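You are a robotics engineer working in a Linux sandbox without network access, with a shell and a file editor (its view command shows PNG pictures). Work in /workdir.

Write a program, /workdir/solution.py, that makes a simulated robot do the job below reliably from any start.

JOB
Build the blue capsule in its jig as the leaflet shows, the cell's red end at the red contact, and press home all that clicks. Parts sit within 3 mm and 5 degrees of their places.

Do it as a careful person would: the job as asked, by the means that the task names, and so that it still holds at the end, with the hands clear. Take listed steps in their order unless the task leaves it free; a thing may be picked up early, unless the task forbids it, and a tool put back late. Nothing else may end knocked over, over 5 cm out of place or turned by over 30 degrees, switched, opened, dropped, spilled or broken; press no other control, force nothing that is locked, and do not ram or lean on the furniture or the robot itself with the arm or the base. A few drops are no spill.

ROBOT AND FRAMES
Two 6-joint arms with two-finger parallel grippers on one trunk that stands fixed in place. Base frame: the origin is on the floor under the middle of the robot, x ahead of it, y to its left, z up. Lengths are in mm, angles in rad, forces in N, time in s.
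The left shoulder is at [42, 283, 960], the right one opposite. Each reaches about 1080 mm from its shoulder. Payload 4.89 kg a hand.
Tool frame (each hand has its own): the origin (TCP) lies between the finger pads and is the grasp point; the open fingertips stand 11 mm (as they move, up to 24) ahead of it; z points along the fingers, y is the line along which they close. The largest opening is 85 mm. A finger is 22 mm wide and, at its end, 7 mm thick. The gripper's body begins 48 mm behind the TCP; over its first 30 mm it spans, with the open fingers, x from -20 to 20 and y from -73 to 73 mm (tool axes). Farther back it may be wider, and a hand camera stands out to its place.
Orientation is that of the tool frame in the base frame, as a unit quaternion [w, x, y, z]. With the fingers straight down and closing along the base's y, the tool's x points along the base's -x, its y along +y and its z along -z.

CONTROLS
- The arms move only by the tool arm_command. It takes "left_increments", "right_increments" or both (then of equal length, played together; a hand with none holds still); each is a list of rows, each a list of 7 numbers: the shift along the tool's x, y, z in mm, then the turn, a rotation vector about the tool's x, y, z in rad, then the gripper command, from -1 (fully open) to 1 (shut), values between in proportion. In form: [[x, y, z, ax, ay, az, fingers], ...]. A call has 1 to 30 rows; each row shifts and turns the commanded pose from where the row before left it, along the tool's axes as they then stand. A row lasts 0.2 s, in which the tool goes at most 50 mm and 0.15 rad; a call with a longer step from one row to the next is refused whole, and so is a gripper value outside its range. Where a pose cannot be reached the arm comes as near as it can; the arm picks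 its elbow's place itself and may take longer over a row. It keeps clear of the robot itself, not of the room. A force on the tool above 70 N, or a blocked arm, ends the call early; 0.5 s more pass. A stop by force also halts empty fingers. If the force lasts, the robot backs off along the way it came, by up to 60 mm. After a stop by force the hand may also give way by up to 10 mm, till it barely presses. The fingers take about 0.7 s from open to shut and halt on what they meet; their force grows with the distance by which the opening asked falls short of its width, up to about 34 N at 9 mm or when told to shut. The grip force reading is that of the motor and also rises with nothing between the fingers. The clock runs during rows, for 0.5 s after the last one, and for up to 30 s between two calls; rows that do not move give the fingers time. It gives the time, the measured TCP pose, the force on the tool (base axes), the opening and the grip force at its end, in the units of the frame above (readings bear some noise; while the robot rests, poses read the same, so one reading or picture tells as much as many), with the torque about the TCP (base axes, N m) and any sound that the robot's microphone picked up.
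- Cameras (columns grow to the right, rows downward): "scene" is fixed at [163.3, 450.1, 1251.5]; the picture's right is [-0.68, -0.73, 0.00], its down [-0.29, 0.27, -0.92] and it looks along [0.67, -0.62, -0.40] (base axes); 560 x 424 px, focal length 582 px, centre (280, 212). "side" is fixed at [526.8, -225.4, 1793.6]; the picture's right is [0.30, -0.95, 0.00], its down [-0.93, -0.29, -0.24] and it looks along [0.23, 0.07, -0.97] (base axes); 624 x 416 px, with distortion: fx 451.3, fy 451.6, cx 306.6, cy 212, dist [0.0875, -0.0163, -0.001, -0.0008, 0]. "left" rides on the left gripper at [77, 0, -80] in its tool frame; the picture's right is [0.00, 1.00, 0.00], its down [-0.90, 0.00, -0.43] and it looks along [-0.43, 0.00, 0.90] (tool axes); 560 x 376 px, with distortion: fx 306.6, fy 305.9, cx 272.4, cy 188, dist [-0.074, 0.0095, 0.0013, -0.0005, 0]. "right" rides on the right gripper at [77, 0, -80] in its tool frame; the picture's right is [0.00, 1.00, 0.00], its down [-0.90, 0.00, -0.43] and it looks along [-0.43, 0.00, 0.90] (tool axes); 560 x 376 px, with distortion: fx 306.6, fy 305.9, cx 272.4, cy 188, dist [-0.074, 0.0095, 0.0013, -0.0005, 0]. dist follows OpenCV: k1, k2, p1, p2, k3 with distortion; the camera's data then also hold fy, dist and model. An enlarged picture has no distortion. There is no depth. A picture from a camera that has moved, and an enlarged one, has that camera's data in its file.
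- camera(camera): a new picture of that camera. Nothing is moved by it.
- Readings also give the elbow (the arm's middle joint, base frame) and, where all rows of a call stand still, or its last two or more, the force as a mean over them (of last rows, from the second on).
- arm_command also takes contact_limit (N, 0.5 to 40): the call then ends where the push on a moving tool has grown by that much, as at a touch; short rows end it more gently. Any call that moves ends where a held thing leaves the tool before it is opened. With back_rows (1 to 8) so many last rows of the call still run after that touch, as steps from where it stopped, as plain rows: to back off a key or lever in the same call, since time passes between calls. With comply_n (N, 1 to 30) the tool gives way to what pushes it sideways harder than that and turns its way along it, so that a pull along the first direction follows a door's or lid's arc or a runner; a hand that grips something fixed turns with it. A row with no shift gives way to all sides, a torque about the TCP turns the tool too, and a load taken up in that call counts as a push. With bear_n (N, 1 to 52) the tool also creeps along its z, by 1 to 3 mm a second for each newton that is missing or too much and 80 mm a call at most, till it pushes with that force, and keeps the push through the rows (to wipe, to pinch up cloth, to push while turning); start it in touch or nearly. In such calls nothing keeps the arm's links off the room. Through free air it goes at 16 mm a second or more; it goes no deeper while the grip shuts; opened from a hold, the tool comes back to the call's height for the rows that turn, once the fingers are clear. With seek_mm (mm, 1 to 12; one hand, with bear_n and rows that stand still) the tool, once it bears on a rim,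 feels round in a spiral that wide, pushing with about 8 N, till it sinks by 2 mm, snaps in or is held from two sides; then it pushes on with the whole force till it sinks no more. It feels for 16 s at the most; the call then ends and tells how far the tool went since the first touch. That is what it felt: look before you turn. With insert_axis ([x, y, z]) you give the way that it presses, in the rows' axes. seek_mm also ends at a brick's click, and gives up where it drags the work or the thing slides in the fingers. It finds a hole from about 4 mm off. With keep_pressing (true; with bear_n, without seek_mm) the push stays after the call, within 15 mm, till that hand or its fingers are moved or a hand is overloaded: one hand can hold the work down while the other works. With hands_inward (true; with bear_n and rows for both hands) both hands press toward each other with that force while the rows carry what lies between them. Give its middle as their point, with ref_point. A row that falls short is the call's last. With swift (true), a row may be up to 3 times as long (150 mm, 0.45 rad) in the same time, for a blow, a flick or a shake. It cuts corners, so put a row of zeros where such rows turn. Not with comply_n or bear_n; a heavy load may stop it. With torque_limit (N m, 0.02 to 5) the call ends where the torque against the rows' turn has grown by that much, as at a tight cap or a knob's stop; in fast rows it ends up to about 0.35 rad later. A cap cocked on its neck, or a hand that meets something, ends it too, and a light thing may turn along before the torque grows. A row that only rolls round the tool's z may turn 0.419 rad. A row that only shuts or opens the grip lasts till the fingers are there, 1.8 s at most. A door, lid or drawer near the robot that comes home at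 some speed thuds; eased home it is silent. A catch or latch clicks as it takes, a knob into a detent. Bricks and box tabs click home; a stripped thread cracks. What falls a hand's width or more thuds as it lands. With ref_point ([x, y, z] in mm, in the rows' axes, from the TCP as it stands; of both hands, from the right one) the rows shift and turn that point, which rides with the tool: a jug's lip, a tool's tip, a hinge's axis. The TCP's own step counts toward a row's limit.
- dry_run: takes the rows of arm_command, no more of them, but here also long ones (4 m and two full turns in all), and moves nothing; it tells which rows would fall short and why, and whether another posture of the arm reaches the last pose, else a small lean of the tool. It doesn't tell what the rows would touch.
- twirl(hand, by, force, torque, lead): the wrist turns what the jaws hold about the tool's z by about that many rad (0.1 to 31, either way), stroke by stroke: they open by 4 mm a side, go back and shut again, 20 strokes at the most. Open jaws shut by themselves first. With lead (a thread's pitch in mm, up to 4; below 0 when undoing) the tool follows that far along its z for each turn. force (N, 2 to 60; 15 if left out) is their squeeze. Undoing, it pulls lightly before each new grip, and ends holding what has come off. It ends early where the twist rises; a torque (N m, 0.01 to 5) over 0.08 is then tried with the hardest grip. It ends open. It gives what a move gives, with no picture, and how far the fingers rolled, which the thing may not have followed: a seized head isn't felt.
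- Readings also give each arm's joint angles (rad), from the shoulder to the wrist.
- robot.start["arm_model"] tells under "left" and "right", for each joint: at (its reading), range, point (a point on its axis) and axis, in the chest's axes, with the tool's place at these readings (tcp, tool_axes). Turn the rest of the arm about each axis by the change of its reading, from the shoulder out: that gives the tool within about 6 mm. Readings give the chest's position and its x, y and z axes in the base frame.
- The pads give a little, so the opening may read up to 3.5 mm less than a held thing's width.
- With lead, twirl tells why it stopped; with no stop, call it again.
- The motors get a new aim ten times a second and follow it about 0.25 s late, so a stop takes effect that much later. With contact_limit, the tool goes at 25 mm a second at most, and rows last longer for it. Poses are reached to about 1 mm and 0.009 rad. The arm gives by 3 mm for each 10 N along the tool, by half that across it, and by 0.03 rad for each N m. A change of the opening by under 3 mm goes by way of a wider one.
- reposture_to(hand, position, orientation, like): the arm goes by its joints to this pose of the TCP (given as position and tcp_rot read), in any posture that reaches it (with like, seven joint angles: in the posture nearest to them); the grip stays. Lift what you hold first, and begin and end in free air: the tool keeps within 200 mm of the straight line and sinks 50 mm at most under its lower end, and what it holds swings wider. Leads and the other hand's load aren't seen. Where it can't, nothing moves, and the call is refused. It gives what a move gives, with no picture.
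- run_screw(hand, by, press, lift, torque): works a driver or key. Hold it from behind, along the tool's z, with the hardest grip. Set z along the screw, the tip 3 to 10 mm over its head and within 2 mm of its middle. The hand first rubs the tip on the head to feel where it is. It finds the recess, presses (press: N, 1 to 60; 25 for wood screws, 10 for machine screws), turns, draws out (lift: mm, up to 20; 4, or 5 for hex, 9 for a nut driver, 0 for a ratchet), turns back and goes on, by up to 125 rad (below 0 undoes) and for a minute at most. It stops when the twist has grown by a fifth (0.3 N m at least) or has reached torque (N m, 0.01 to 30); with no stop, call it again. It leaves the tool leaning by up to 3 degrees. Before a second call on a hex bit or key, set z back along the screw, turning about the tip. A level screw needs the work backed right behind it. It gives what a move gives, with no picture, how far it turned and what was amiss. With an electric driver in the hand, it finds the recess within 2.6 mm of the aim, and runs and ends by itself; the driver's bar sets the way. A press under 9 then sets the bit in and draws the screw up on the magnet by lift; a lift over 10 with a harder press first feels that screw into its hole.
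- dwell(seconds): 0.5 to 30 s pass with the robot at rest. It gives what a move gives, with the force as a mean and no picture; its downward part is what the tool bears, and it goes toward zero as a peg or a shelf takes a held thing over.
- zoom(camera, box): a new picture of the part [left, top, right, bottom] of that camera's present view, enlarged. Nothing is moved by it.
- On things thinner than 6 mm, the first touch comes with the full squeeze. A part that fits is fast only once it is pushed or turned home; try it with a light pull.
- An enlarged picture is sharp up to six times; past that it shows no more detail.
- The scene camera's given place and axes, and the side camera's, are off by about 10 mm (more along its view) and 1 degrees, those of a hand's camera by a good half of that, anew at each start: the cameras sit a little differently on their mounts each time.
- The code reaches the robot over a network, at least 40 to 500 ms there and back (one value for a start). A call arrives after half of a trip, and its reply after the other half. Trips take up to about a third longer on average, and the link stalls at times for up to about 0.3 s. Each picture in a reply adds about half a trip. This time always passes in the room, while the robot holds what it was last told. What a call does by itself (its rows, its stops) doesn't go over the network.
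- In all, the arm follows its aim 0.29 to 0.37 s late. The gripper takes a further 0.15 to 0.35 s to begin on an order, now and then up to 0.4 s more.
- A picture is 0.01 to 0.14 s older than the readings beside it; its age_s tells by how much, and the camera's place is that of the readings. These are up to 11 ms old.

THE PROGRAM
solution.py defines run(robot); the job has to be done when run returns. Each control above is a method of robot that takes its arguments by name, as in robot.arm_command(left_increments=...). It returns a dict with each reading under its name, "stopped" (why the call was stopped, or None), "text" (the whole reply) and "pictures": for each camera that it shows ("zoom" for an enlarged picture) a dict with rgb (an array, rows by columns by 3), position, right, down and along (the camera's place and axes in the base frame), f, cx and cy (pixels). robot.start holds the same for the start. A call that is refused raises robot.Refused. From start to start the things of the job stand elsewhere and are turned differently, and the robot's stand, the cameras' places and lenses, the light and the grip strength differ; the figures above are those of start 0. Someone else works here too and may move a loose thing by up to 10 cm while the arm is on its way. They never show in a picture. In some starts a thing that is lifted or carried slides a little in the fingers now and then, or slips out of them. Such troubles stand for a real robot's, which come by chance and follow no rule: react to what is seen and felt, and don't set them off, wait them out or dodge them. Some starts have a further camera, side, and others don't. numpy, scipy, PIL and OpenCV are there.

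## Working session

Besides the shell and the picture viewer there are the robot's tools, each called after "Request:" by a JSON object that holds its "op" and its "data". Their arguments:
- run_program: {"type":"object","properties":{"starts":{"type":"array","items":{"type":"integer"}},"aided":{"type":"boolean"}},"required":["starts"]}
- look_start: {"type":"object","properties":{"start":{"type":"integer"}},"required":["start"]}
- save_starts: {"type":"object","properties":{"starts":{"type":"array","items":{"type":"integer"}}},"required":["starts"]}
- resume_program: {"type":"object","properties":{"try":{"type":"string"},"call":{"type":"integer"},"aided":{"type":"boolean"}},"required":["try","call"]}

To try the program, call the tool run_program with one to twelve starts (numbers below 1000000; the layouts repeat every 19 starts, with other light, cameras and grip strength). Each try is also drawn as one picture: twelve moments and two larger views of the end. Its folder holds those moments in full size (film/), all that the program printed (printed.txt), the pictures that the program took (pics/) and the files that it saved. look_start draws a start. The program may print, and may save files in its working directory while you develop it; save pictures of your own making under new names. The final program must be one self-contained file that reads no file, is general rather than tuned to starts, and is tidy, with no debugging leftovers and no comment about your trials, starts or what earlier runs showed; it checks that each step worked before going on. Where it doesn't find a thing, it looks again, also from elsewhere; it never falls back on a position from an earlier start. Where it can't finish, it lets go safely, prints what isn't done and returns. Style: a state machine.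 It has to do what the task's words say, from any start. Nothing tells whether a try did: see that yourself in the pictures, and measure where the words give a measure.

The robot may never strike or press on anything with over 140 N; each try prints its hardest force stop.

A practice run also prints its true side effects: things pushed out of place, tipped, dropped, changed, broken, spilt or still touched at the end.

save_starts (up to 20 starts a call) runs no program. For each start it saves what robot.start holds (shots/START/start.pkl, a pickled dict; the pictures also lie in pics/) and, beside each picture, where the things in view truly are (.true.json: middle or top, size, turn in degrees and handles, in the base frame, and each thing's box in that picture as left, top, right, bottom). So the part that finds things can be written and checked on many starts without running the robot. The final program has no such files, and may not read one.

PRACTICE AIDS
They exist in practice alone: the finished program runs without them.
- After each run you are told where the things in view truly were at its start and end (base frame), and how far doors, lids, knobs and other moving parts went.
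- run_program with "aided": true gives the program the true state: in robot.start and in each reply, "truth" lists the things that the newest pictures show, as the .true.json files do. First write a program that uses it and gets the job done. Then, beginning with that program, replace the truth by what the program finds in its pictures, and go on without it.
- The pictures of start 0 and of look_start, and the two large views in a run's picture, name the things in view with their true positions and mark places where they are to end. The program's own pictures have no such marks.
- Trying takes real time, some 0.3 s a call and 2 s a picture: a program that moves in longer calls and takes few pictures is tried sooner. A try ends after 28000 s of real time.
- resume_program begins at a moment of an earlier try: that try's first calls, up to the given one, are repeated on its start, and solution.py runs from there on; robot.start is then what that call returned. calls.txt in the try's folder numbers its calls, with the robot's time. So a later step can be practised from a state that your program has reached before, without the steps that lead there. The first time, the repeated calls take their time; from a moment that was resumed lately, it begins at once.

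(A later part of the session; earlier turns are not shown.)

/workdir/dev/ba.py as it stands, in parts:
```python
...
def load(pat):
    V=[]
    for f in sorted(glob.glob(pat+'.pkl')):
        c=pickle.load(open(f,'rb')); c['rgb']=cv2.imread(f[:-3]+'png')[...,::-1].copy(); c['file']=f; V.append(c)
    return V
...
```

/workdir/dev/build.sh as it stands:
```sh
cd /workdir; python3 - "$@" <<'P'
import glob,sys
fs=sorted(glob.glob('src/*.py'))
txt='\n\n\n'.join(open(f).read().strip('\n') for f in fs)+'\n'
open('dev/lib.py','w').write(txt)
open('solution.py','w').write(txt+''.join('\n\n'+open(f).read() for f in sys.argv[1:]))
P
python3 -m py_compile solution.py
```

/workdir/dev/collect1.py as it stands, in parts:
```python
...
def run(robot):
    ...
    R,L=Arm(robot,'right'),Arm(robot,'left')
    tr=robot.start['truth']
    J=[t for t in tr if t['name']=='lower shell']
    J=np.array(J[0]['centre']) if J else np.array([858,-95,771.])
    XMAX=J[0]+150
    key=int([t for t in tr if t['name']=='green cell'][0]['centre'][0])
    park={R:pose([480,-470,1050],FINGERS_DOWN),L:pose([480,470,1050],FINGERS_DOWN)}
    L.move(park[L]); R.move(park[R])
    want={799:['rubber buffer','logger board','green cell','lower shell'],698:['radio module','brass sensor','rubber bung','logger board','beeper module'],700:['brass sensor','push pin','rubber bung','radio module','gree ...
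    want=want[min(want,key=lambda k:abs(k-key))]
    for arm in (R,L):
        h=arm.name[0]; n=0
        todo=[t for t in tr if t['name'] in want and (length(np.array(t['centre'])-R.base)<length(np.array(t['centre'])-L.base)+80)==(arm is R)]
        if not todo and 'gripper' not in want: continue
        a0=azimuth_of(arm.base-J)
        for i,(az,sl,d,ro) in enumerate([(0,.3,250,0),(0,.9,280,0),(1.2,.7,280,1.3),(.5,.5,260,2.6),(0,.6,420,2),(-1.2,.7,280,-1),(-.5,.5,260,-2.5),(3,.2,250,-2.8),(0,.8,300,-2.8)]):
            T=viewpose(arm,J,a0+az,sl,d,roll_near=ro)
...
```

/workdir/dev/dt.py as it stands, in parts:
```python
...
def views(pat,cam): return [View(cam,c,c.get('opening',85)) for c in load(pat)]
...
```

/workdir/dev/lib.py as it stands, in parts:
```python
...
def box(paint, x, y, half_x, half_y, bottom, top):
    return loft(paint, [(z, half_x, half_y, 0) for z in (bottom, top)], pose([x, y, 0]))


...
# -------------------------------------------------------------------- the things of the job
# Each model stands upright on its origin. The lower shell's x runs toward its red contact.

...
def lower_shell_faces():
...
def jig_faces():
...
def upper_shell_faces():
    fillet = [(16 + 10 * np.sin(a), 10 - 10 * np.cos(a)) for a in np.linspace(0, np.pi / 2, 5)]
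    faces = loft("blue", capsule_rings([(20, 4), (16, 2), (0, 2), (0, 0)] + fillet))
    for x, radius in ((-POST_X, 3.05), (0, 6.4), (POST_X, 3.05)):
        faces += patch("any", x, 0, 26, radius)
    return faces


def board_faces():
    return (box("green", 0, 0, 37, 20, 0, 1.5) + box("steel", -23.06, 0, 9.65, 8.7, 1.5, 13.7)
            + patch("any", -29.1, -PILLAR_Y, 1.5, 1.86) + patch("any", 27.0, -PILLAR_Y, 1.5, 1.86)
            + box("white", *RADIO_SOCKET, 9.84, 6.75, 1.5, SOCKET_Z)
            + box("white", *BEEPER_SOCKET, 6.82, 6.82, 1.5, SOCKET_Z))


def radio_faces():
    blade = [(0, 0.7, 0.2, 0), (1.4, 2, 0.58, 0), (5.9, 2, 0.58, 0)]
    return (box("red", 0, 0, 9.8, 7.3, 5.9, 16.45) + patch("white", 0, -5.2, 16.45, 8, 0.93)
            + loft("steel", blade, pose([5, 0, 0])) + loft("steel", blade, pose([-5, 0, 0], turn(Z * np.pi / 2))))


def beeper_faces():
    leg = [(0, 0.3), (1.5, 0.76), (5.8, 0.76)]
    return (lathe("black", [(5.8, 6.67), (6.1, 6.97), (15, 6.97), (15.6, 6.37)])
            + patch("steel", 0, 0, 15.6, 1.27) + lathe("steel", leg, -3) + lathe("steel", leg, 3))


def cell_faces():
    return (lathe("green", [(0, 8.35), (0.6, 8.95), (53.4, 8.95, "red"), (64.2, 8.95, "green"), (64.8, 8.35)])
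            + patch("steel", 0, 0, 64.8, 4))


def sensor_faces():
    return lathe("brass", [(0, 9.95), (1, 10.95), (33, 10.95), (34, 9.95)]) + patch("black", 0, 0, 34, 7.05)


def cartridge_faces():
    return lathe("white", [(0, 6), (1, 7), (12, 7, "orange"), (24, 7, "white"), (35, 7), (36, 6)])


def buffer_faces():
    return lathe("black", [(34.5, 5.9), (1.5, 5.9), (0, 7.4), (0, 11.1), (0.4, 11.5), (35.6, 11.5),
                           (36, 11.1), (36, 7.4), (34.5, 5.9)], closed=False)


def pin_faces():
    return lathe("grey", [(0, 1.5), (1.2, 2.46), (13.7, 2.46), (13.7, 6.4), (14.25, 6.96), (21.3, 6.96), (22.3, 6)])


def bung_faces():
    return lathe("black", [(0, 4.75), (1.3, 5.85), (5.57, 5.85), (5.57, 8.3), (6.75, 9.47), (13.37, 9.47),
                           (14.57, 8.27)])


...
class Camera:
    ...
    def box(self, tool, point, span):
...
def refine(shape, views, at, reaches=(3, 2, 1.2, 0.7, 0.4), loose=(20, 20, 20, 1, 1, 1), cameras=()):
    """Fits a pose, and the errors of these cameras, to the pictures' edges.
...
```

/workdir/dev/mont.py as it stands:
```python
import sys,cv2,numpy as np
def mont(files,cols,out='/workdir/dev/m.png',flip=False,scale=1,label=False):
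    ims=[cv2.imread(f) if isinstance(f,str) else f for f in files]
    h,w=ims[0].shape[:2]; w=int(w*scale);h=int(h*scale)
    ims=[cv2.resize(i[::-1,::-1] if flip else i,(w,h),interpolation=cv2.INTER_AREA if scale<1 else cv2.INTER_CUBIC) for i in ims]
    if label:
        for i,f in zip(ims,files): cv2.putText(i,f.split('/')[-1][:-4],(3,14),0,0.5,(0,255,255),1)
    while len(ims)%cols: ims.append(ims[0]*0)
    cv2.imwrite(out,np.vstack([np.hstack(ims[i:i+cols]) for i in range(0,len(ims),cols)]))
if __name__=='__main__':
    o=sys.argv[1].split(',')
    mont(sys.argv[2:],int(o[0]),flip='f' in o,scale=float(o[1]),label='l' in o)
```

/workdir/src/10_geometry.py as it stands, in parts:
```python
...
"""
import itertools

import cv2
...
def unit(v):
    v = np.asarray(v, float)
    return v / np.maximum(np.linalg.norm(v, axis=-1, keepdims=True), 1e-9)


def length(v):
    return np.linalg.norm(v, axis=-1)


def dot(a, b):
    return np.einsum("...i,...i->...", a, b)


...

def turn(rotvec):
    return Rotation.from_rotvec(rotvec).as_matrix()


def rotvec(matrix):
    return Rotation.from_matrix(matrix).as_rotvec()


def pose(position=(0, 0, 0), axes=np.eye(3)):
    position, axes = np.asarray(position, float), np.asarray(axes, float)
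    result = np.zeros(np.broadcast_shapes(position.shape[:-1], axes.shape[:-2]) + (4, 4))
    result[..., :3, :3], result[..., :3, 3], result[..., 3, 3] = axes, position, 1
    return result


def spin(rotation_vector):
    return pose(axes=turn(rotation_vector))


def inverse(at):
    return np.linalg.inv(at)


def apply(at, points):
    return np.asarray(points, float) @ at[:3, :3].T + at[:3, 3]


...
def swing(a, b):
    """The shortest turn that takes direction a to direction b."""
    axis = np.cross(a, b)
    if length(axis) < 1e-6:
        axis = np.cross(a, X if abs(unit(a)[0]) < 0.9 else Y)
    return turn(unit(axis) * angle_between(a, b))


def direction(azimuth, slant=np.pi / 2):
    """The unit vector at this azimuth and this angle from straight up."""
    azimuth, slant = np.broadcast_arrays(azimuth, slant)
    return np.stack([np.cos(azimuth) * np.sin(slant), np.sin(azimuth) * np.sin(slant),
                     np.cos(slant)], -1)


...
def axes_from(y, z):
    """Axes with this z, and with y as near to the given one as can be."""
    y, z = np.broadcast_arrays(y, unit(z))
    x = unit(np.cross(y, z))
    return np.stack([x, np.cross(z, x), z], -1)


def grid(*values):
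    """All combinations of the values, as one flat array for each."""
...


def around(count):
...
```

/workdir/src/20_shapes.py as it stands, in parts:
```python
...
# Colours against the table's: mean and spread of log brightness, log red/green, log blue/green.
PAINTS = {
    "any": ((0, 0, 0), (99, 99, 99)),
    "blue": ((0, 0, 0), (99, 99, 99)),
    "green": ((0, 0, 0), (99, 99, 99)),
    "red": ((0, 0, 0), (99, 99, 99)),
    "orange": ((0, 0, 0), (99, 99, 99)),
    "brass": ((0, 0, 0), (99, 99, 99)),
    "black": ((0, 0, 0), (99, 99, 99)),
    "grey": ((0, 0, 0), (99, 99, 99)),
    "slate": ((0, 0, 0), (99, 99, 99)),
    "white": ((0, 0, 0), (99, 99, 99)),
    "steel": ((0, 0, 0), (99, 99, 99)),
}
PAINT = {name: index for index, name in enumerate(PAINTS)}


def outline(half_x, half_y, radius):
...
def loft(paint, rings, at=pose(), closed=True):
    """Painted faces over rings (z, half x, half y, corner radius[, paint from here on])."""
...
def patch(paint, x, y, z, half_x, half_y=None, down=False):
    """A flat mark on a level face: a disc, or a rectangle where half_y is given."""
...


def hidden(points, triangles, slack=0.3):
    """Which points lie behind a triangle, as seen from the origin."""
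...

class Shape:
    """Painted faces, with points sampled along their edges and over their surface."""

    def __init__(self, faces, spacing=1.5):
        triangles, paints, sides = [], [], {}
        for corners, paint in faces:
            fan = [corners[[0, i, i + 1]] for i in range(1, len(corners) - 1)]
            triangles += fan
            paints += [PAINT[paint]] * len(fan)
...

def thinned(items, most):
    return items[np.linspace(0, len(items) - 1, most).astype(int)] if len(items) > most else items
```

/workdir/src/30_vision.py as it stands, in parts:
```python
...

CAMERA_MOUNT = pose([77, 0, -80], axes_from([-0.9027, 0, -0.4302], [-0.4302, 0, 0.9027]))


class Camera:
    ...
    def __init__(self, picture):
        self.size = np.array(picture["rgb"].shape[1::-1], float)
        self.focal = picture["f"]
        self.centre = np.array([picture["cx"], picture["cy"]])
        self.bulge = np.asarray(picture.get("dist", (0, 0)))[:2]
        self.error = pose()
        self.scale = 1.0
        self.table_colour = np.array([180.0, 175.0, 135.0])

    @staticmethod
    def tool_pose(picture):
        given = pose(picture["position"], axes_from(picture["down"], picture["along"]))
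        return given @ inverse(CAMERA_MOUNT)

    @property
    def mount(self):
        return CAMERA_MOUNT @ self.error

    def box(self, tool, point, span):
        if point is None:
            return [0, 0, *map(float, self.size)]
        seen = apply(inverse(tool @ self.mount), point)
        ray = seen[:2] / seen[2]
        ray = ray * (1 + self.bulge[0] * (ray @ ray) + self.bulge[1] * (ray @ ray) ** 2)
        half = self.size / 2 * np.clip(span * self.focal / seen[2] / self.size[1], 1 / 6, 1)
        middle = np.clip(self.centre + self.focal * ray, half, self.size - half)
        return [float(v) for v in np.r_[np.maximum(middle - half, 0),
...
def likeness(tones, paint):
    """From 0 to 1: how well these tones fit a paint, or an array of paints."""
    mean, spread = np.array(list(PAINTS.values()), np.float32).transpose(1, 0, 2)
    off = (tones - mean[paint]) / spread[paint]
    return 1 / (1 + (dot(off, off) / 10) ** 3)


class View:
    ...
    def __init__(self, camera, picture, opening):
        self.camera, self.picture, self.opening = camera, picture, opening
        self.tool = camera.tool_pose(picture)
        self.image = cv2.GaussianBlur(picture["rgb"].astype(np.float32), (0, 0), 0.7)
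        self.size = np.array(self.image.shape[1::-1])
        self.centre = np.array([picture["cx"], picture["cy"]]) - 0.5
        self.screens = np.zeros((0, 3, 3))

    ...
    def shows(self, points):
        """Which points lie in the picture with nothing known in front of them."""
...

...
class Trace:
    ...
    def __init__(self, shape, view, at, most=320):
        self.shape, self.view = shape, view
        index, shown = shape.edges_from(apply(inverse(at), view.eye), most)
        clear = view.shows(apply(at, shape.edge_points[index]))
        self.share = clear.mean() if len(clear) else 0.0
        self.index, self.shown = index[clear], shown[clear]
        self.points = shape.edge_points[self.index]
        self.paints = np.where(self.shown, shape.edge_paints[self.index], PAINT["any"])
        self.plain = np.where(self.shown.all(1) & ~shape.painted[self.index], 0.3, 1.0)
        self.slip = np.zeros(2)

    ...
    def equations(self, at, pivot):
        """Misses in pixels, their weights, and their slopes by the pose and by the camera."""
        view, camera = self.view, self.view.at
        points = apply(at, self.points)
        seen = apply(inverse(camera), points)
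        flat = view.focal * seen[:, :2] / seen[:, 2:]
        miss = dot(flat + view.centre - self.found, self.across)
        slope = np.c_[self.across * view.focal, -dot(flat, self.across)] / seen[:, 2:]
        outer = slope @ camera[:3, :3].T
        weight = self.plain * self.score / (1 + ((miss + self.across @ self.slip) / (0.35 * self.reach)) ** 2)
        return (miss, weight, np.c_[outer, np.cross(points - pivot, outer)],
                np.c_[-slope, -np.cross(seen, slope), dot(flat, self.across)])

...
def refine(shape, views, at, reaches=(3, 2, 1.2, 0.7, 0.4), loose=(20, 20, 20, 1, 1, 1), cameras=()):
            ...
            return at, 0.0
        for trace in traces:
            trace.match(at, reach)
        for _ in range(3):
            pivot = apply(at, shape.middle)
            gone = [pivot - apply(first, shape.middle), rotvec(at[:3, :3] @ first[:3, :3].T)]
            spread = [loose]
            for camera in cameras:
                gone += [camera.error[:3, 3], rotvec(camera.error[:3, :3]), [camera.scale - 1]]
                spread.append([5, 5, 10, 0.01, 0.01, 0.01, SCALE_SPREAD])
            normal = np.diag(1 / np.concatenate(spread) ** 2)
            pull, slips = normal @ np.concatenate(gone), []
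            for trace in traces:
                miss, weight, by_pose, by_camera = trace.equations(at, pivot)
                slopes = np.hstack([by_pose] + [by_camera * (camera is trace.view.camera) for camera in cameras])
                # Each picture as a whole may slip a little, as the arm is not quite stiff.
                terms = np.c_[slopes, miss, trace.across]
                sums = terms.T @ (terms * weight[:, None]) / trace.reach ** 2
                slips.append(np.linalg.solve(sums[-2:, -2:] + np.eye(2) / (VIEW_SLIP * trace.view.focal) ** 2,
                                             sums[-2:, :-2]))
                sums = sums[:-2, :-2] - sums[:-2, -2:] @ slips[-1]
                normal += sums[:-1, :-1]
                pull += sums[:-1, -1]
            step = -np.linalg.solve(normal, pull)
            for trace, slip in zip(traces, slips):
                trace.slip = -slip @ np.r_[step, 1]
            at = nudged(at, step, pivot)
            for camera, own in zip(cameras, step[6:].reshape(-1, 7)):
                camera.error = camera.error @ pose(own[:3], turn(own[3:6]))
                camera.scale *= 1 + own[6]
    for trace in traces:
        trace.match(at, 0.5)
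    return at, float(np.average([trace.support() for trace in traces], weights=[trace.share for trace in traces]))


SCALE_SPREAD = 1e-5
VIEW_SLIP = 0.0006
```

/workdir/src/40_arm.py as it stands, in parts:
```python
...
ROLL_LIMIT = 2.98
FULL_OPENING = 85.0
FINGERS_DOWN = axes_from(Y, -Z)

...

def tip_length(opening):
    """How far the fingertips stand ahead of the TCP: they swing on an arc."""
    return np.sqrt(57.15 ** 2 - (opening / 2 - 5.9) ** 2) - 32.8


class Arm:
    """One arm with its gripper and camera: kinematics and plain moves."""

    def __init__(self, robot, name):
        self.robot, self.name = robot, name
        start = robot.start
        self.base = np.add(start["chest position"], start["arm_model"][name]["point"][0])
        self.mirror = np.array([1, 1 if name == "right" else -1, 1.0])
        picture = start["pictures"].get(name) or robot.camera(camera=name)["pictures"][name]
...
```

```bash
cd /workdir && python3 - <<'E'
import re
s=open('src/20_shapes.py').read()
a=s.index('PAINTS = {'); b=s.index('PAINT = {')
s=s[:a]+'''PAINTS = {
    "any": ((0, 0, 0), (99, 99, 99)),
    "table": ((0, 0, 0), (0.1, 0.015, 0.02)),
    "blue": ((-0.8, -0.18, 0.72), (0.45, 0.08, 0.17)),
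    "green": ((-0.7, -0.45, -0.2), (0.35, 0.125, 0.14)),
    "red": ((-0.7, 0.68, -0.02), (0.35, 0.16, 0.09)),
    "orange": ((-0.6, 0.48, -0.53), (0.3, 0.08, 0.11)),
    "brass": ((-0.45, 0.06, -0.42), (0.3, 0.04, 0.1)),
    "black": ((-1.6, -0.01, 0.02), (0.31, 0.04, 0.08)),
    "grey": ((-0.55, -0.03, 0.03), (0.17, 0.02, 0.04)),
    "slate": ((-0.9, -0.04, 0.08), (0.22, 0.03, 0.05)),
    "white": ((-0.1, -0.01, 0.04), (0.25, 0.04, 0.06)),
    "steel": ((-0.15, -0.03, 0.02), (0.27, 0.06, 0.1)),
}
PAINT_MEANS, PAINT_SPREADS = np.array(list(PAINTS.values()), np.float32).transpose(1, 0, 2)
'''+s[b:]
a=s.index('class Shape:')
s=s[:a]+'''def thinned(items, most):
    return items[np.linspace(0, len(items) - 1, most).astype(int)] if len(items) > most else items


def triangles_of(faces):
    return np.array([corners[[0, i, i + 1]] for corners, _ in faces for i in range(1, len(corners) - 1)])


class Shape:
    """Painted faces, with points sampled along their edges and over their surface."""

    def __init__(self, faces, spacing=1.0):
        sides = {}
        for corners, paint in faces:
            normal = unit(np.cross(corners, np.roll(corners, -1, 0)).sum(0))
            for a, b in zip(corners, np.roll(corners, -1, 0)):
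                sides[tuple(a), tuple(b)] = normal, PAINT[paint]
        self.triangles = triangles_of(faces)
        self.triangle_paints = np.array([PAINT[paint] for corners, paint in faces for _ in corners[2:]])
        self.corners = np.unique(self.triangles.reshape(-1, 3), axis=0)
        self.middle = (self.corners.min(0) + self.corners.max(0)) / 2
        self.radius = length(self.corners - self.middle).max()
        self.sample_edges(sides, spacing)
        self.points, self.normals, self.paints = self.sample_surface(1500, favour_marks=0.4)

    def sample_edges(self, sides, spacing):
        rows, done, travelled = [], set(), 0.0
        for (a, b), left in sides.items():
            if (b, a) in done:
                continue
            done.add((a, b))
            right = sides.get((b, a), (-left[0], PAINT["any"]))
            a, run = np.array(a), np.subtract(b, a)
            size, tangent = length(run), unit(run)
            count = int((travelled + size) / spacing) - int(travelled / spacing)
            travelled += size
            rows += [(a + run * (i + 0.5) / count, tangent, (left[0], right[0]), (left[1], right[1]))
                     for i in range(count)]
        self.edge_points, self.tangents, self.edge_normals, self.edge_paints = map(np.array, zip(*rows))
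        self.painted = self.edge_paints[:, 0] != self.edge_paints[:, 1]
        self.sharp = dot(self.edge_normals[:, 0], self.edge_normals[:, 1]) < 0.8

    def sample_surface(self, count, favour_marks=0.0):
        """Random points with their normals and paints; rare paints may get more than their share."""
        random = np.random.default_rng(0)
        a, b, c = self.triangles.transpose(1, 0, 2)
        normals = np.cross(b - a, c - a)
        areas = length(normals)
        odds = areas / np.bincount(self.triangle_paints, areas)[self.triangle_paints] ** favour_marks
        chosen = random.choice(len(odds), count or int(areas.sum()), p=odds / odds.sum())
        points = np.einsum("nk,nki->ni", random.dirichlet(np.ones(3), len(chosen)), self.triangles[chosen])
        return points, unit(normals)[chosen], self.triangle_paints[chosen]

    @functools.cached_property
    def cloud(self):
        """About two points for each square mm."""
        return np.concatenate([self.sample_surface(None)[0], self.edge_points], dtype=np.float32)

    def edges_from(self, eye, most):
        """The edge samples seen from this place, which of their two faces show, and their weights."""
        shown = dot(self.edge_normals, (eye - self.edge_points)[:, None]) > 0
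        wanted = (shown[:, 0] != shown[:, 1]) | (shown[:, 0] & (self.sharp | self.painted))
        index = thinned(np.flatnonzero(wanted), 2 * most)
        lifted = self.edge_points[index] + 0.03 * self.edge_normals[index].sum(1)
        index = thinned(index[~hidden(lifted - eye, self.triangles - eye)], most)
        return index, shown[index], np.where(shown[index].all(1) & ~self.painted[index], 0.3, 1.0)

    def surface_from(self, eye, most):
        """The surface samples seen from this place, evenly spread over the picture."""
        facing = dot(self.normals, unit(eye - self.points))
        index = np.flatnonzero(facing > 0.1 + 0.9 * (np.arange(len(facing)) * 0.618 % 1))[:2 * most]
        return index[~hidden(self.points[index] - eye, self.triangles - eye, 0.005)][:most]

    @functools.cached_property
    def sketches(self):
        """For each of the sight lines, a few of the edge and surface samples that it shows."""
        rows = []
        for eye in self.middle + SIGHT_LINES * (300 + 2 * self.radius):
            index, _, weight = self.edges_from(eye, 48)
            index, weight = np.resize(index, 48), np.resize(weight, 48)
            surface = np.resize(self.surface_from(eye, 32), 32)
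            rows.append((np.r_[self.edge_points[index], self.points[surface]].T, self.tangents[index].T,
                         weight / weight.sum(), self.paints[surface]))
        *numbers, paints = map(np.array, zip(*rows))
        return *(array.astype(np.float32) for array in numbers), paints
'''
s=s.replace('''PAINT = {name: index for index, name in enumerate(PAINTS)}
''','''PAINT = {name: index for index, name in enumerate(PAINTS)}
SIGHT_LINES = all_directions(200)
''')
open('src/20_shapes.py','w').write(s)
s=open('src/10_geometry.py').read()
s=s.replace('import itertools\n','import functools\nimport itertools\n')
s+='''

def all_directions(count):
    """Directions spread evenly over the sphere, from straight up to straight down."""
    return direction(np.arange(count) * np.pi * (3 - np.sqrt(5)), np.arccos(np.linspace(1, -1, count)))
'''
s=s.replace('''    return np.asarray(points, float) @ at[:3, :3].T + at[:3, 3]
''','''    """Points carried by a pose; a stack of poses gives a set of points for each."""
    origin = at[..., None, :3, 3] if np.ndim(points) > 1 else at[..., :3, 3]
    return points @ np.swapaxes(at[..., :3, :3], -1, -2) + origin
''')
open('src/10_geometry.py','w').write(s)
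E
cat > src/27_gripper.py <<'E'
# ----------------------------------------------------------------------------- gripper

FULL_OPENING = 85.0
PAD_HALF_WIDTH, PAD_LENGTH, PAD_THICKNESS = 11.0, 37.0, 7.0
CAMERA_MOUNT = pose([77, 0, -80], axes_from([-0.9027, 0, -0.4302], [-0.4302, 0, 0.9027]))


def tip_length(opening):
    """How far the fingertips stand ahead of the TCP: they swing on an arc."""
    return np.sqrt(57.15 ** 2 - (opening / 2 - 5.9) ** 2) - 32.8


def finger_boxes(opening):
    """The pads and their backs, as boxes (pose, half sizes) in the tool frame."""
    half, tip = opening / 2, tip_length(opening)
    pad = (PAD_HALF_WIDTH, PAD_THICKNESS / 2, PAD_LENGTH / 2)
    return [piece for side in (-1, 1) for piece in (
        (pose([0, side * (half + pad[1]), tip - pad[2]]), pad),
        (pose([0, side * (half + 10), tip - 22]), (7.5, 3, 15.5)))]


def body_boxes(opening):
    """The fingers' links, the palm and the housing, as boxes in the tool frame."""
    half, tip = opening / 2, tip_length(opening)
    boxes = [(pose([0, 0, -74]), (20, 42, 26)), (pose([0, 0, -130]), (36, 36, 30)),
             (pose([-42, 0, -102]), (11, 16, 18))]
    links = [((half + 7, tip - 44), (13, -79), 18), ((half + 7, tip - 44), (half + 26, tip - 50), 14),
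             ((half + 26, tip - 50), (57 + half / 4, -63 - half / 1.8), 14)]
    for side in (-1, 1):
        for start, end, half_width in links:
            start, end = (np.array([0, side * y, z]) for y, z in (start, end))
            boxes.append((pose((start + end) / 2, axes_from(X, end - start)),
                          (6.5, half_width, length(end - start) / 2 + 6)))
    return boxes


def box_points(boxes, spacing):
    """Points on a regular mesh over the faces of these boxes."""
    points = []
    for at, halves in boxes:
        mesh = np.stack(grid(*(np.linspace(-1, 1, 2 + int(2 * half / spacing)) for half in halves)), -1)
        points.append(apply(at, mesh[np.abs(mesh).max(1) == 1] * halves))
    return np.concatenate(points)


def body_points(opening):
    return box_points(body_boxes(opening) + [(CAMERA_MOUNT @ pose([0, 0, -19]), (15, 15, 17))], 20)


def gripper_triangles(opening, margin=0.6):
    return triangles_of([face for at, halves in finger_boxes(opening) + body_boxes(opening)
                         for x, y, z in [np.add(halves, margin)]
                         for face in loft("any", [(-z, x, y, 0), (z, x, y, 0)], at)])
E
python3 - <<'E'
s=open('/workdir/src/30_vision.py').read()
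s=s.replace('''CAMERA_MOUNT = pose([77, 0, -80], axes_from([-0.9027, 0, -0.4302], [-0.4302, 0, 0.9027]))
''','''VIEW_SLIP = 0.0006  # rad by which a whole picture may be off, as the arm is not quite stiff
''')
s=s.replace("        self.scale = 1.0\n","")
s=s.replace('''    mean, spread = np.array(list(PAINTS.values()), np.float32).transpose(1, 0, 2)
    off = (tones - mean[paint]) / spread[paint]
''','''    off = (tones - PAINT_MEANS[paint]) / PAINT_SPREADS[paint]
''')
s=s.replace('''        self.image = cv2.GaussianBlur(picture["rgb"].astype(np.float32), (0, 0), 0.7)
''','''        self.focal = picture["f"]
        self.image = cv2.GaussianBlur(picture["rgb"].astype(np.float32), (0, 0), 0.7)
''')
s=s.replace('''    @property
    def focal(self):
        return self.picture["f"] * self.camera.scale

''','')
s=s.replace("self.screens = np.zeros((0, 3, 3))","self.screens = apply(self.tool, gripper_triangles(opening))")
s=s.replace('''        index, shown = shape.edges_from(apply(inverse(at), view.eye), most)
''','''        index, shown, weight = shape.edges_from(apply(inverse(at), view.eye), most)
''')
s=s.replace("self.index, self.shown = index[clear], shown[clear]","self.index, self.shown, self.weight = index[clear], shown[clear], weight[clear]")
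s=s.replace("        self.plain = np.where(self.shown.all(1) & ~shape.painted[self.index], 0.3, 1.0)\n","")
s=s.replace("self.plain","self.weight")
s=s.replace("np.c_[-slope, -np.cross(seen, slope), dot(flat, self.across)])","np.c_[-slope, -np.cross(seen, slope)])")
s=s.replace(", [camera.scale - 1]]","]").replace(", SCALE_SPREAD]","]").replace("reshape(-1, 7)","reshape(-1, 6)").replace("                camera.scale *= 1 + own[6]\n","")
s=s.replace("                # Each picture as a whole may slip a little, as the arm is not quite stiff.\n","")
s=s[:s.index('SCALE_SPREAD = 1e-5')]
s+='''def colour_fit(shape, views, at):
    """The share of a shape's visible surface that has the right colour."""
    fits = [np.zeros(1)]
    for view in views:
        index = shape.surface_from(apply(inverse(at), view.eye), 200)
        index = index[view.shows(apply(at, shape.points[index]))]
        if len(index):
            colours = view.colours(view.pixels(apply(at, shape.points[index]))[None])[0]
            fits.append(likeness(view.tones(colours), shape.paints[index]))
    return float(np.concatenate(fits).mean())


# --------------------------------------------------------------------------- searching

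class Patch:
    """What a view shows round one place, as coarse maps of edges and paints to score poses by."""

    SIZE = 128
    BLURS = (4.0, 2.2, 1.2)

    def __init__(self, view, place, half_span):
        self.at = pose(view.eye, axes_from(view.at[:3, 1], place - view.eye))
        self.focal = np.float32(length(place - view.eye) * self.SIZE / 2 / half_span)
        rows, columns = (np.indices((2 * self.SIZE,) * 2) + 0.5 - self.SIZE) / (2 * self.focal)
        rays = np.stack([columns, rows, np.ones_like(rows)], -1)
        points = apply(self.at, rays * length(place - view.eye))
        tones = view.tones(cv2.resize(view.colours(view.pixels(points)), (self.SIZE,) * 2,
                                      interpolation=cv2.INTER_AREA))
        clear = view.shows(points[4::8, 4::8].reshape(-1, 3)).reshape(self.SIZE // 4, -1)
        clear = np.kron(clear, np.ones((4, 4), np.float32))
        self.paints = np.stack([likeness(tones, paint) * clear + 0.5 * (1 - clear) for paint in PAINT.values()])
        self.edges = [cv2.GaussianBlur(self.edge_field(tones) * clear[..., None], (0, 0), blur) * 2.5 * blur
                      for blur in self.BLURS]

    @staticmethod
    def edge_field(tones):
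        """Thin edges as vectors of twice their angle, so that both senses count alike."""
        smooth = cv2.GaussianBlur(tones * np.float32([1, 1.5, 1.5]), (0, 0), 0.7)
        across, down = (cv2.Scharr(smooth, cv2.CV_32F, *order) / 32 for order in ((1, 0), (0, 1)))
        field = np.stack([dot(across, across) - dot(down, down), 2 * dot(across, down)], -1)
        nearby = cv2.GaussianBlur(length(field), (0, 0), 2.0) * 5.5
        return field / (nearby + 0.025 ** 2)[..., None]

    def scores(self, shape, poses, level):
        """For each pose, how well its edges and how well its paints fit."""
        seen = (inverse(self.at) @ poses).astype(np.float32)
        sight = -np.einsum("nij,ni->nj", seen[:, :3, :3], apply(seen, shape.middle))
        points, tangents, weights, paints = (array[np.argmax(sight @ SIGHT_LINES.T, 1)]
                                             for array in shape.sketches)
        points = seen[:, :3, :3] @ points + seen[:, :3, 3:]
        pixels = np.clip(points[:, :2] / points[:, 2:] * self.focal + self.SIZE // 2, 0, self.SIZE - 1)
        columns, rows = pixels.astype(np.int32).transpose(1, 0, 2)
        cells, count = rows * self.SIZE + columns, weights.shape[1]
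        x, y = (seen[:, :2, :3] @ tangents).transpose(1, 0, 2)
        field = self.edges[level].reshape(-1, 2).take(cells[:, :count], 0)
        edges = (field[..., 0] * (y * y - x * x) - field[..., 1] * 2 * x * y) / (x * x + y * y + 1e-4)
        return (dot(np.clip(edges, 0, 1), weights),
                self.paints.take(paints * self.SIZE ** 2 + cells[:, count:]).mean(1))


def search(shape, patches, turns, place, doubt, floor, keep):
    """Likely poses of a shape within about doubt mm of a place, best first, with their scores.

    A pose for each of the turns climbs by random trials; the worse half drops out each round.
    """
    random = np.random.default_rng(0)
    turns = np.resize(turns, (max(len(turns), 96), 3, 3))
    middles, budget = np.tile(place, (len(turns), 1)), max(4 * len(turns), 1200)
    hull = thinned(shape.corners, 40) - shape.middle
    for level, share in ((0, 1), (0, 0.5), (0, 0.3), (1, 0.2), (1, 0.12), (1, 0.08), (2, 0.05), (2, 0.03)):
        steps = random.normal(size=(2, len(turns), max(budget // len(turns), 4), 3))
        steps[:, :, 0] = 0
        tilt = min(0.6 * np.sqrt(share), 0.25) * min(1, 12 / shape.radius) * (share < 1)
        new_middles = (middles[:, None] + steps[0] * share * doubt * 0.6).reshape(-1, 3)
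        new_turns = (turn(steps[1] * tilt) @ turns[:, None]).reshape(-1, 3, 3)
        poses = pose(new_middles - new_turns @ shape.middle, new_turns)
        edges, paints = np.mean([patch.scores(shape, poses, level) for patch in patches], 0)
        sunk = np.maximum(floor - 2 - new_middles[:, 2] - (new_turns[:, 2] @ hull.T).min(1), 0)
        scores = ((0.1 + edges) * paints / (1 + sunk / 10)).reshape(len(turns), -1)
        best = np.arange(len(turns)) * scores.shape[1] + scores.argmax(1)
        best = best[np.argsort(-scores.max(1))[:len(turns) if share == 1 else max(len(turns) // 2, keep)]]
        middles, turns = new_middles[best], new_turns[best]
    return poses[best], scores.ravel()[best]
'''
open('/workdir/src/30_vision.py','w').write(s)
s=open('/workdir/src/40_arm.py').read()
a=s.index('def tip_length'); b=s.index('class Arm')
s=s[:a]+s[b:]
s=s.replace("FULL_OPENING = 85.0\n","")
open('/workdir/src/40_arm.py','w').write(s)
E
```

```text
(no output)
```

```bash
cd /workdir && cat > src/28_kinds.py <<'E'
# ------------------------------------------------------------------------ kinds of part

Hold = collections.namedtuple("Hold", "centre halves azimuths")
Grasps = collections.namedtuple("Grasps", "tools width costs")


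class Kind:
    """A sort of thing: its model, the turns that leave it the same, and where to grip it.

    The hold is a box or a cylinder of the model, with the directions to close on it from.
    """

    def __init__(self, name, faces, paints, hold=None, turned=False, half_turn=None, most_lean=1.1):
        self.name, self.paints, self.hold = name, paints, hold
        self.turned, self.most_lean = turned, most_lean
        self.shape = Shape(faces)
        centre = hold.centre if hold else self.shape.middle
        self.flips = pose(centre) @ spin(np.pi * np.eye(3)) @ inverse(pose(centre))
        self.twins = np.array([pose()] + ([] if half_turn is None else [self.flips[np.argmax(half_turn)]]))
        spins = spin(around(24 if turned else 1)[:, None] * Z)
        self.symmetries = (self.twins[:, None] @ spins).reshape(-1, 4, 4)

    def nearest(self, at, other):
        """Of the poses that look just like this one, that which is turned most like the other."""
        twins = at @ self.twins
        if self.turned:
            twins = np.array([pose(twin[:3, 3], swing(other[:3, 2], twin[:3, 2]) @ other[:3, :3])
                              for twin in twins])
        return twins[np.argmax((twins[:, :3, :3] * other[:3, :3]).sum((1, 2)))]

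    def offset(self, at, goal):
        """How far a pose's middle is from the goal's, and by what angle it is turned."""
        goal = self.nearest(goal, at)
        return (apply(at, self.shape.middle) - apply(goal, self.shape.middle),
                length(rotvec(at[:3, :3] @ goal[:3, :3].T)))

    def alike(self, at, other, distance, angle):
        shift, twist = self.offset(at, other)
        return length(shift) < distance and twist < angle

    @functools.cached_property
    def turns(self):
        """Ways in which it might lie, to begin a search with."""
        if self.shape.radius > 60:
            return turn(around(40)[:, None] * Z)
        if self.turned or len(self.hold.azimuths) > 4:
            ups = np.r_[all_directions(72), direction(around(24))]
            return np.array([swing(Z, up) for up in ups])
        ups = np.r_[np.eye(3), -np.eye(3), direction(around(8), 0.5), direction(around(4), 1.05)]
        return np.concatenate([turn(around(18)[:, None] * Z) @ swing(up, Z) for up in ups])

    @functools.cached_property
    def grasps(self):
        """Sets of tool poses, in the model's frame, at which the pads have a good hold."""
        return [self.grasps_from(azimuth) for azimuth in self.hold.azimuths]

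    def grasps_from(self, azimuth):
        flat = not self.turned and len(self.hold.azimuths) <= 4
        half_x, half_y, half_z = np.abs(turn(Z * azimuth * flat) @ self.hold.halves)
        tip = tip_length(2 * half_y)
        leans = np.arange(-6, 7) * np.radians(11.25)
        lean, depth, side = grid(leans[np.abs(leans) <= self.most_lean],
                                 np.arange(-half_z + 4, half_z + 8, 1.25), np.arange(-12, 13, 3))
        facing = spin(Y * np.pi / 2 * (self.most_lean < 1 and self.turned))
        tools = (facing @ spin(lean[:, None] * Y) @ pose(axes=axes_from(Y, -Z))
                 @ pose(side[:, None] * X + (depth - tip)[:, None] * Z))
        face = np.stack(grid(np.linspace(-half_x, half_x, 15) * flat, [0], np.linspace(-half_z, half_z, 41)), -1)
        touch = apply(inverse(tools), face)
        covered = (np.abs(touch[..., 0]) < PAD_HALF_WIDTH - 0.7) & (np.abs(touch[..., 2] - tip + 18.5) < 18)
        count = np.maximum(covered.sum(1), 1)[:, None]
        middle = np.einsum("gn,gni->gi", covered, touch) / count
        span = np.sqrt(12 * (covered * length(touch - middle[:, None]) ** 2 / count).sum(1))
        bite = tip - middle[:, 2]
        costs = 12 / np.clip(span, 1, 16) + 5 / np.clip(bite, 1, 6) + 0.06 * np.abs(middle[:, 0]) + 0.02 * np.abs(side)
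        tools = pose(self.hold.centre, turn(Z * azimuth)) @ tools
        good = np.flatnonzero((span > 4) & (bite > 2) & (np.abs(middle[:, 0]) < 8.5))
        own = apply(inverse(tools[good]), np.r_[self.shape.points[:300], thinned(self.shape.edge_points, 300)])
        clear = np.ones(len(good), bool)
        for at, halves in finger_boxes(2 * half_y + 4) + body_boxes(2 * half_y + 4):
            clear &= ~(np.abs(apply(inverse(at), own)) < np.add(halves, 1)).all(-1).any(-1)
        return Grasps(tools[good[clear]], 2 * half_y, costs[good[clear]])


LOWER_SHELL = Kind("lower shell", lower_shell_faces(), ["blue"])
CELL = Kind("cell", cell_faces(), ["green"], Hold((0, 0, 32.4), (8.95, 8.95, 11), [0]),
            turned=True, most_lean=0.8)
SENSOR = Kind("sensor", sensor_faces(), ["brass"], Hold((0, 0, 17), (10.95, 10.95, 16), [0]), turned=True)
CARTRIDGE = Kind("drying cartridge", cartridge_faces(), ["orange", "white"], Hold((0, 0, 18), (7, 7, 17), [0]),
                 turned=True, half_turn=X)
BUFFER = Kind("rubber buffer", buffer_faces(), ["black"], Hold((0, 0, 18), (11.5, 11.5, 17.5), [0]),
              turned=True, half_turn=X)
BOARD = Kind("logger board", board_faces(), ["green"], Hold((-23.06, 0, 7.6), (9.65, 8.7, 6.1), around(4)))
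RADIO = Kind("radio module", radio_faces(), ["red"], Hold((0, 0, 11.2), (9.8, 7.3, 5.25), around(4)))
BEEPER = Kind("beeper module", beeper_faces(), ["black"], Hold((0, 0, 10.7), (6.97, 6.97, 4.4), around(12) / 2),
              half_turn=Z)
UPPER_SHELL = Kind("upper shell", upper_shell_faces(), ["blue"], Hold((0, 0, 8), (14, 28.75, 8), [0]),
                   half_turn=Z, most_lean=0.65)
PIN = Kind("push pin", pin_faces(), ["grey"], Hold((0, 0, 17.9), (6.96, 6.96, 3.6), [0]), turned=True)
BUNG = Kind("rubber bung", bung_faces(), ["black"], Hold((0, 0, 10.1), (9.47, 9.47, 3.4), [0]), turned=True)
BLOCKS = [Kind("kitting block", box("black", 0, 0, x, y, 0, 18)[:-1] + patch("slate", 0, 0, 18, x, y), ["slate"],
               half_turn=Z) for x, y in ((75, 70), (85, 95))]
JIG = Kind("jig", jig_faces(), ["steel"])
PARTS = [CELL, SENSOR, CARTRIDGE, BUFFER, BOARD, RADIO, BEEPER, UPPER_SHELL, PIN, BUNG]
E
cat > src/35_recognise.py <<'E'
# ------------------------------------------------------------------------- recognising

class Thing:
    """Something of a known kind at a pose; the grade tells how well the pictures bear it out."""

    def __init__(self, kind, at, grade=1.0):
        self.kind, self.at, self.grade = kind, at, grade

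    @property
    def middle(self):
        return apply(self.at, self.kind.shape.middle)

    @property
    def lowest(self):
        return apply(self.at, self.kind.shape.corners)[:, 2].min()


def guesses(kind, views, place, doubt, floor, keep=10):
    """Rough fits of a kind near a place, all different and the best first."""
    patches = [Patch(view, place, kind.shape.radius + doubt + 4) for view in views]
    things = []
    for at, score in zip(*search(kind.shape, patches, kind.turns, place, doubt, floor, keep)):
        if not any(kind.alike(at, thing.at, 2.5, 0.3) for thing in things):
            things.append(Thing(kind, at, score))
    return things


def fitted(kind, views, at, reaches=(2, 1.2, 0.7, 0.4), **options):
    at, support = refine(kind.shape, views, at, reaches, **options)
    return Thing(kind, at, support * colour_fit(kind.shape, views, at))


def recognise(kind, views, place, doubt, floor):
    """The best exact fit of a kind near a place; it may also lie the other way round."""
    def merit(thing):
        return thing.grade - 0.1 * max(floor - 1.5 - thing.lowest, 0)

    rough = guesses(kind, views, place, doubt, floor)
    best = max((fitted(kind, views, thing.at) for thing in rough[:4] if thing.grade > 0.75 * rough[0].grade),
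               key=merit)
    flips = kind.flips[:1] if kind.turned else kind.flips
    return max([best] + [fitted(kind, views, best.at @ flip) for flip in flips], key=merit)
E
sed -i 's/^import functools$/import collections\nimport functools/' src/10_geometry.py
cat > dev/t3.py <<'E'
from dt import *
C=pickle.load(open('dev/cal.pkl','rb')); P=pickle.load(open('dev/poses.pkl','rb'))
F={'rubber_buffer':BUFFER,'brass_sensor':SENSOR,'drying_cartridge':CARTRIDGE,'green_cell':CELL,'beeper_module':BEEPER,'push_pin':PIN,'rubber_bung':BUNG,'radio_module':RADIO,'logger_board':BOARD}
rng=np.random.default_rng(1)
for name,sets in P.items():
    K=F[name]; t=time.time(); K.shape.sketches; t1=time.time(); print(name,'sketch %.1f'%(t1-t),[len(g.tools) for g in K.grasps][:4],'%.1f'%(time.time()-t1))
    for files,at in sets:
        V=[views(f[:-4],C[f.split('/')[1]][0][f[-9]])[0] for f in files if f[-6] in '147'or (len(files)<7 and f[-6]=='0')]
        t=time.time(); pl=apply(at,K.shape.middle)+rng.normal(size=3)*3
        g=guesses(K,V,pl,8,740); t1=time.time(); r=recognise(K,V,pl,8,740); o=K.offset(r.at,at);o0=K.offset(g[0].at,at)
        oth=[f'{k.name} {guesses(k,V,pl,8,740)[0].grade:.2f}/{recognise(k,V,pl,8,740).grade:.2f}' for k in PARTS if k is not K and k.paints[0]==K.paints[0]]
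        print('  ',files[0][9:16],len(V),'rough %.2f %.1f %.2f'%(g[0].grade,length(o0[0]),o0[1]),'fine %.2f (col %.2f) %.2f %.2f'%(r.grade,colour_fit(K.shape,V,r.at),length(o[0]),o[1]),'t %.2f'%(t1-t),*oth)
E
bash dev/build.sh && time python3 -c "import solution" && python3 dev/t3.py
```

```text
rubber_buffer sketch 0.1 [2291] 0.9
real	0m1.085s
user	0m1.003s
sys	0m0.085s
Traceback (most recent call last):
  File "/workdir/dev/t3.py", line 10, in <module>
    g=guesses(K,V,pl,8,740); t1=time.time(); r=recognise(K,V,pl,8,740); o=K.offset(r.at,at);o0=K.offset(g[0].at,at)
  File "/workdir/dev/lib.py", line 854, in guesses
    for at, score in zip(*search(kind.shape, patches, kind.turns, place, doubt, floor, keep)):
                          ~~~~~~^^^^^^^^^^^^^^^^^^^^^^^^^^^^^^^^^^^^^^^^^^^^^^^^^^^^^^^^^^^^
  File "/workdir/dev/lib.py", line 822, in search
    new_turns = (turn(steps[1] * tilt) @ turns[:, None]).reshape(-1, 3, 3)
                 ~~~~^^^^^^^^^^^^^^^^^
  File "/workdir/dev/lib.py", line 39, in turn
    return Rotation.from_rotvec(rotvec).as_matrix()
           ~~~~~~~~~~~~~~~~~~~~^^^^^^^^
  File "scipy/spatial/transform/_rotation.pyx", line 1280, in scipy.spatial.transform._rotation.Rotation.from_rotvec
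ValueError: Expected `rot_vec` to have shape (3,) or (N, 3), got (96, 12, 3)
```

```bash
cd /workdir && python3 - <<'E'
s=open('src/10_geometry.py').read()
s=s.replace('''def turn(rotvec):
    return Rotation.from_rotvec(rotvec).as_matrix()
''','''def turn(vector):
    return Rotation.from_rotvec(np.reshape(vector, (-1, 3))).as_matrix().reshape(np.shape(vector) + (3,))
''')
open('src/10_geometry.py','w').write(s)
E
bash dev/build.sh && OMP_NUM_THREADS=1 python3 dev/t3.py
```

```text
rubber_buffer sketch 0.1 [2291] 0.9
   start0/ 3 rough 0.81 0.3 0.01 fine 0.94 (col 0.97) 0.46 0.00 t 0.10 beeper module 0.39/0.49 rubber bung 0.41/0.52
   start0/ 3 rough 0.69 0.2 0.00 fine 0.92 (col 0.96) 0.18 0.00 t 0.08 beeper module 0.31/0.37 rubber bung 0.37/0.43
   start15 3 rough 0.79 0.1 0.02 fine 0.94 (col 0.97) 0.21 0.00 t 0.10 beeper module 0.39/0.45 rubber bung 0.42/0.46
brass_sensor sketch 0.1 [2068] 0.7
   start15 3 rough 0.66 0.1 0.03 fine 0.83 (col 0.88) 0.17 0.00 t 0.09
   start17 3 rough 0.72 0.2 0.01 fine 0.95 (col 0.98) 0.10 0.00 t 0.11
   start8/ 3 rough 0.68 0.4 3.13 fine 0.85 (col 0.90) 0.20 0.00 t 0.08
drying_cartridge sketch 0.1 [2221] 0.8
   start11 3 rough 0.64 1.0 0.01 fine 0.89 (col 0.96) 0.96 0.00 t 0.10
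   start15 3 rough 0.62 1.0 0.04 fine 0.86 (col 0.95) 0.85 0.00 t 0.09
green_cell sketch 0.1 [1188] 0.4
   start0/ 3 rough 0.67 0.3 0.01 fine 0.88 (col 0.96) 0.35 0.00 t 0.09 logger board 0.25/0.16
   start17 3 rough 0.72 0.3 0.01 fine 0.88 (col 0.95) 0.25 0.00 t 0.08 logger board 0.19/0.11
beeper_module sketch 0.0 [648, 648, 648, 648] 2.2
   start11 3 rough 0.68 0.2 0.81 fine 0.89 (col 0.91) 0.08 0.32 t 0.09 rubber buffer 0.14/0.12 rubber bung 0.33/0.26
   start15 3 rough 0.68 0.2 1.34 fine 0.88 (col 0.90) 0.12 1.02 t 0.07 rubber buffer 0.10/0.08 rubber bung 0.31/0.24
   start8/ 3 rough 0.68 0.3 1.57 fine 0.85 (col 0.88) 0.07 1.25 t 0.08 rubber buffer 0.10/0.06 rubber bung 0.33/0.21
push_pin sketch 0.1 [502] 0.2
   start11 3 rough 0.66 0.3 0.02 fine 0.89 (col 0.95) 0.14 0.00 t 0.08
   start11 3 rough 0.65 0.5 0.04 fine 0.89 (col 0.94) 0.05 0.00 t 0.08
   start17 3 rough 0.61 0.5 0.02 fine 0.85 (col 0.95) 0.33 0.00 t 0.08
   start17 3 rough 0.67 0.4 0.03 fine 0.89 (col 0.96) 0.09 0.01 t 0.09
rubber_bung sketch 0.0 [502] 0.2
   start15 3 rough 0.72 0.2 0.03 fine 0.97 (col 0.99) 0.21 0.00 t 0.09 rubber buffer 0.16/0.16 beeper module 0.36/0.47
   start17 3 rough 0.80 0.2 0.05 fine 0.97 (col 0.99) 0.23 0.00 t 0.08 rubber buffer 0.17/0.14 beeper module 0.39/0.45
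   start8/ 3 rough 0.80 0.1 0.04 fine 0.96 (col 0.99) 0.15 0.00 t 0.10 rubber buffer 0.17/0.16 beeper module 0.39/0.47
radio_module sketch 0.1 [1172, 1174, 1172, 1174] 1.4
   start11 3 rough 0.45 0.8 0.12 fine 0.69 (col 0.82) 0.13 0.01 t 0.09
   start17 3 rough 0.66 0.2 0.04 fine 0.89 (col 0.90) 0.07 0.01 t 0.08
   start8/ 3 rough 0.44 1.3 0.05 fine 0.71 (col 0.84) 0.17 0.00 t 0.09
logger_board sketch 0.0 [351, 13, 351, 13] 1.4
   start0/ 3 rough 0.51 0.1 0.04 fine 0.73 (col 0.83) 0.09 0.00 t 0.07 cell 0.16/0.10
   start8/ 3 rough 0.57 0.2 0.04 fine 0.77 (col 0.87) 0.10 0.00 t 0.07 cell 0.16/0.12Traceback (most recent call last):
  File "/workdir/dev/t3.py", line 6, in <module>
    K=F[name]; t=time.time(); K.shape.sketches; t1=time.time(); print(name,'sketch %.1f'%(t1-t),[len(g.tools) for g in K.grasps][:4],'%.1f'%(time.time()-t1))
      ~^^^^^^
KeyError: 'upper_shell'
```

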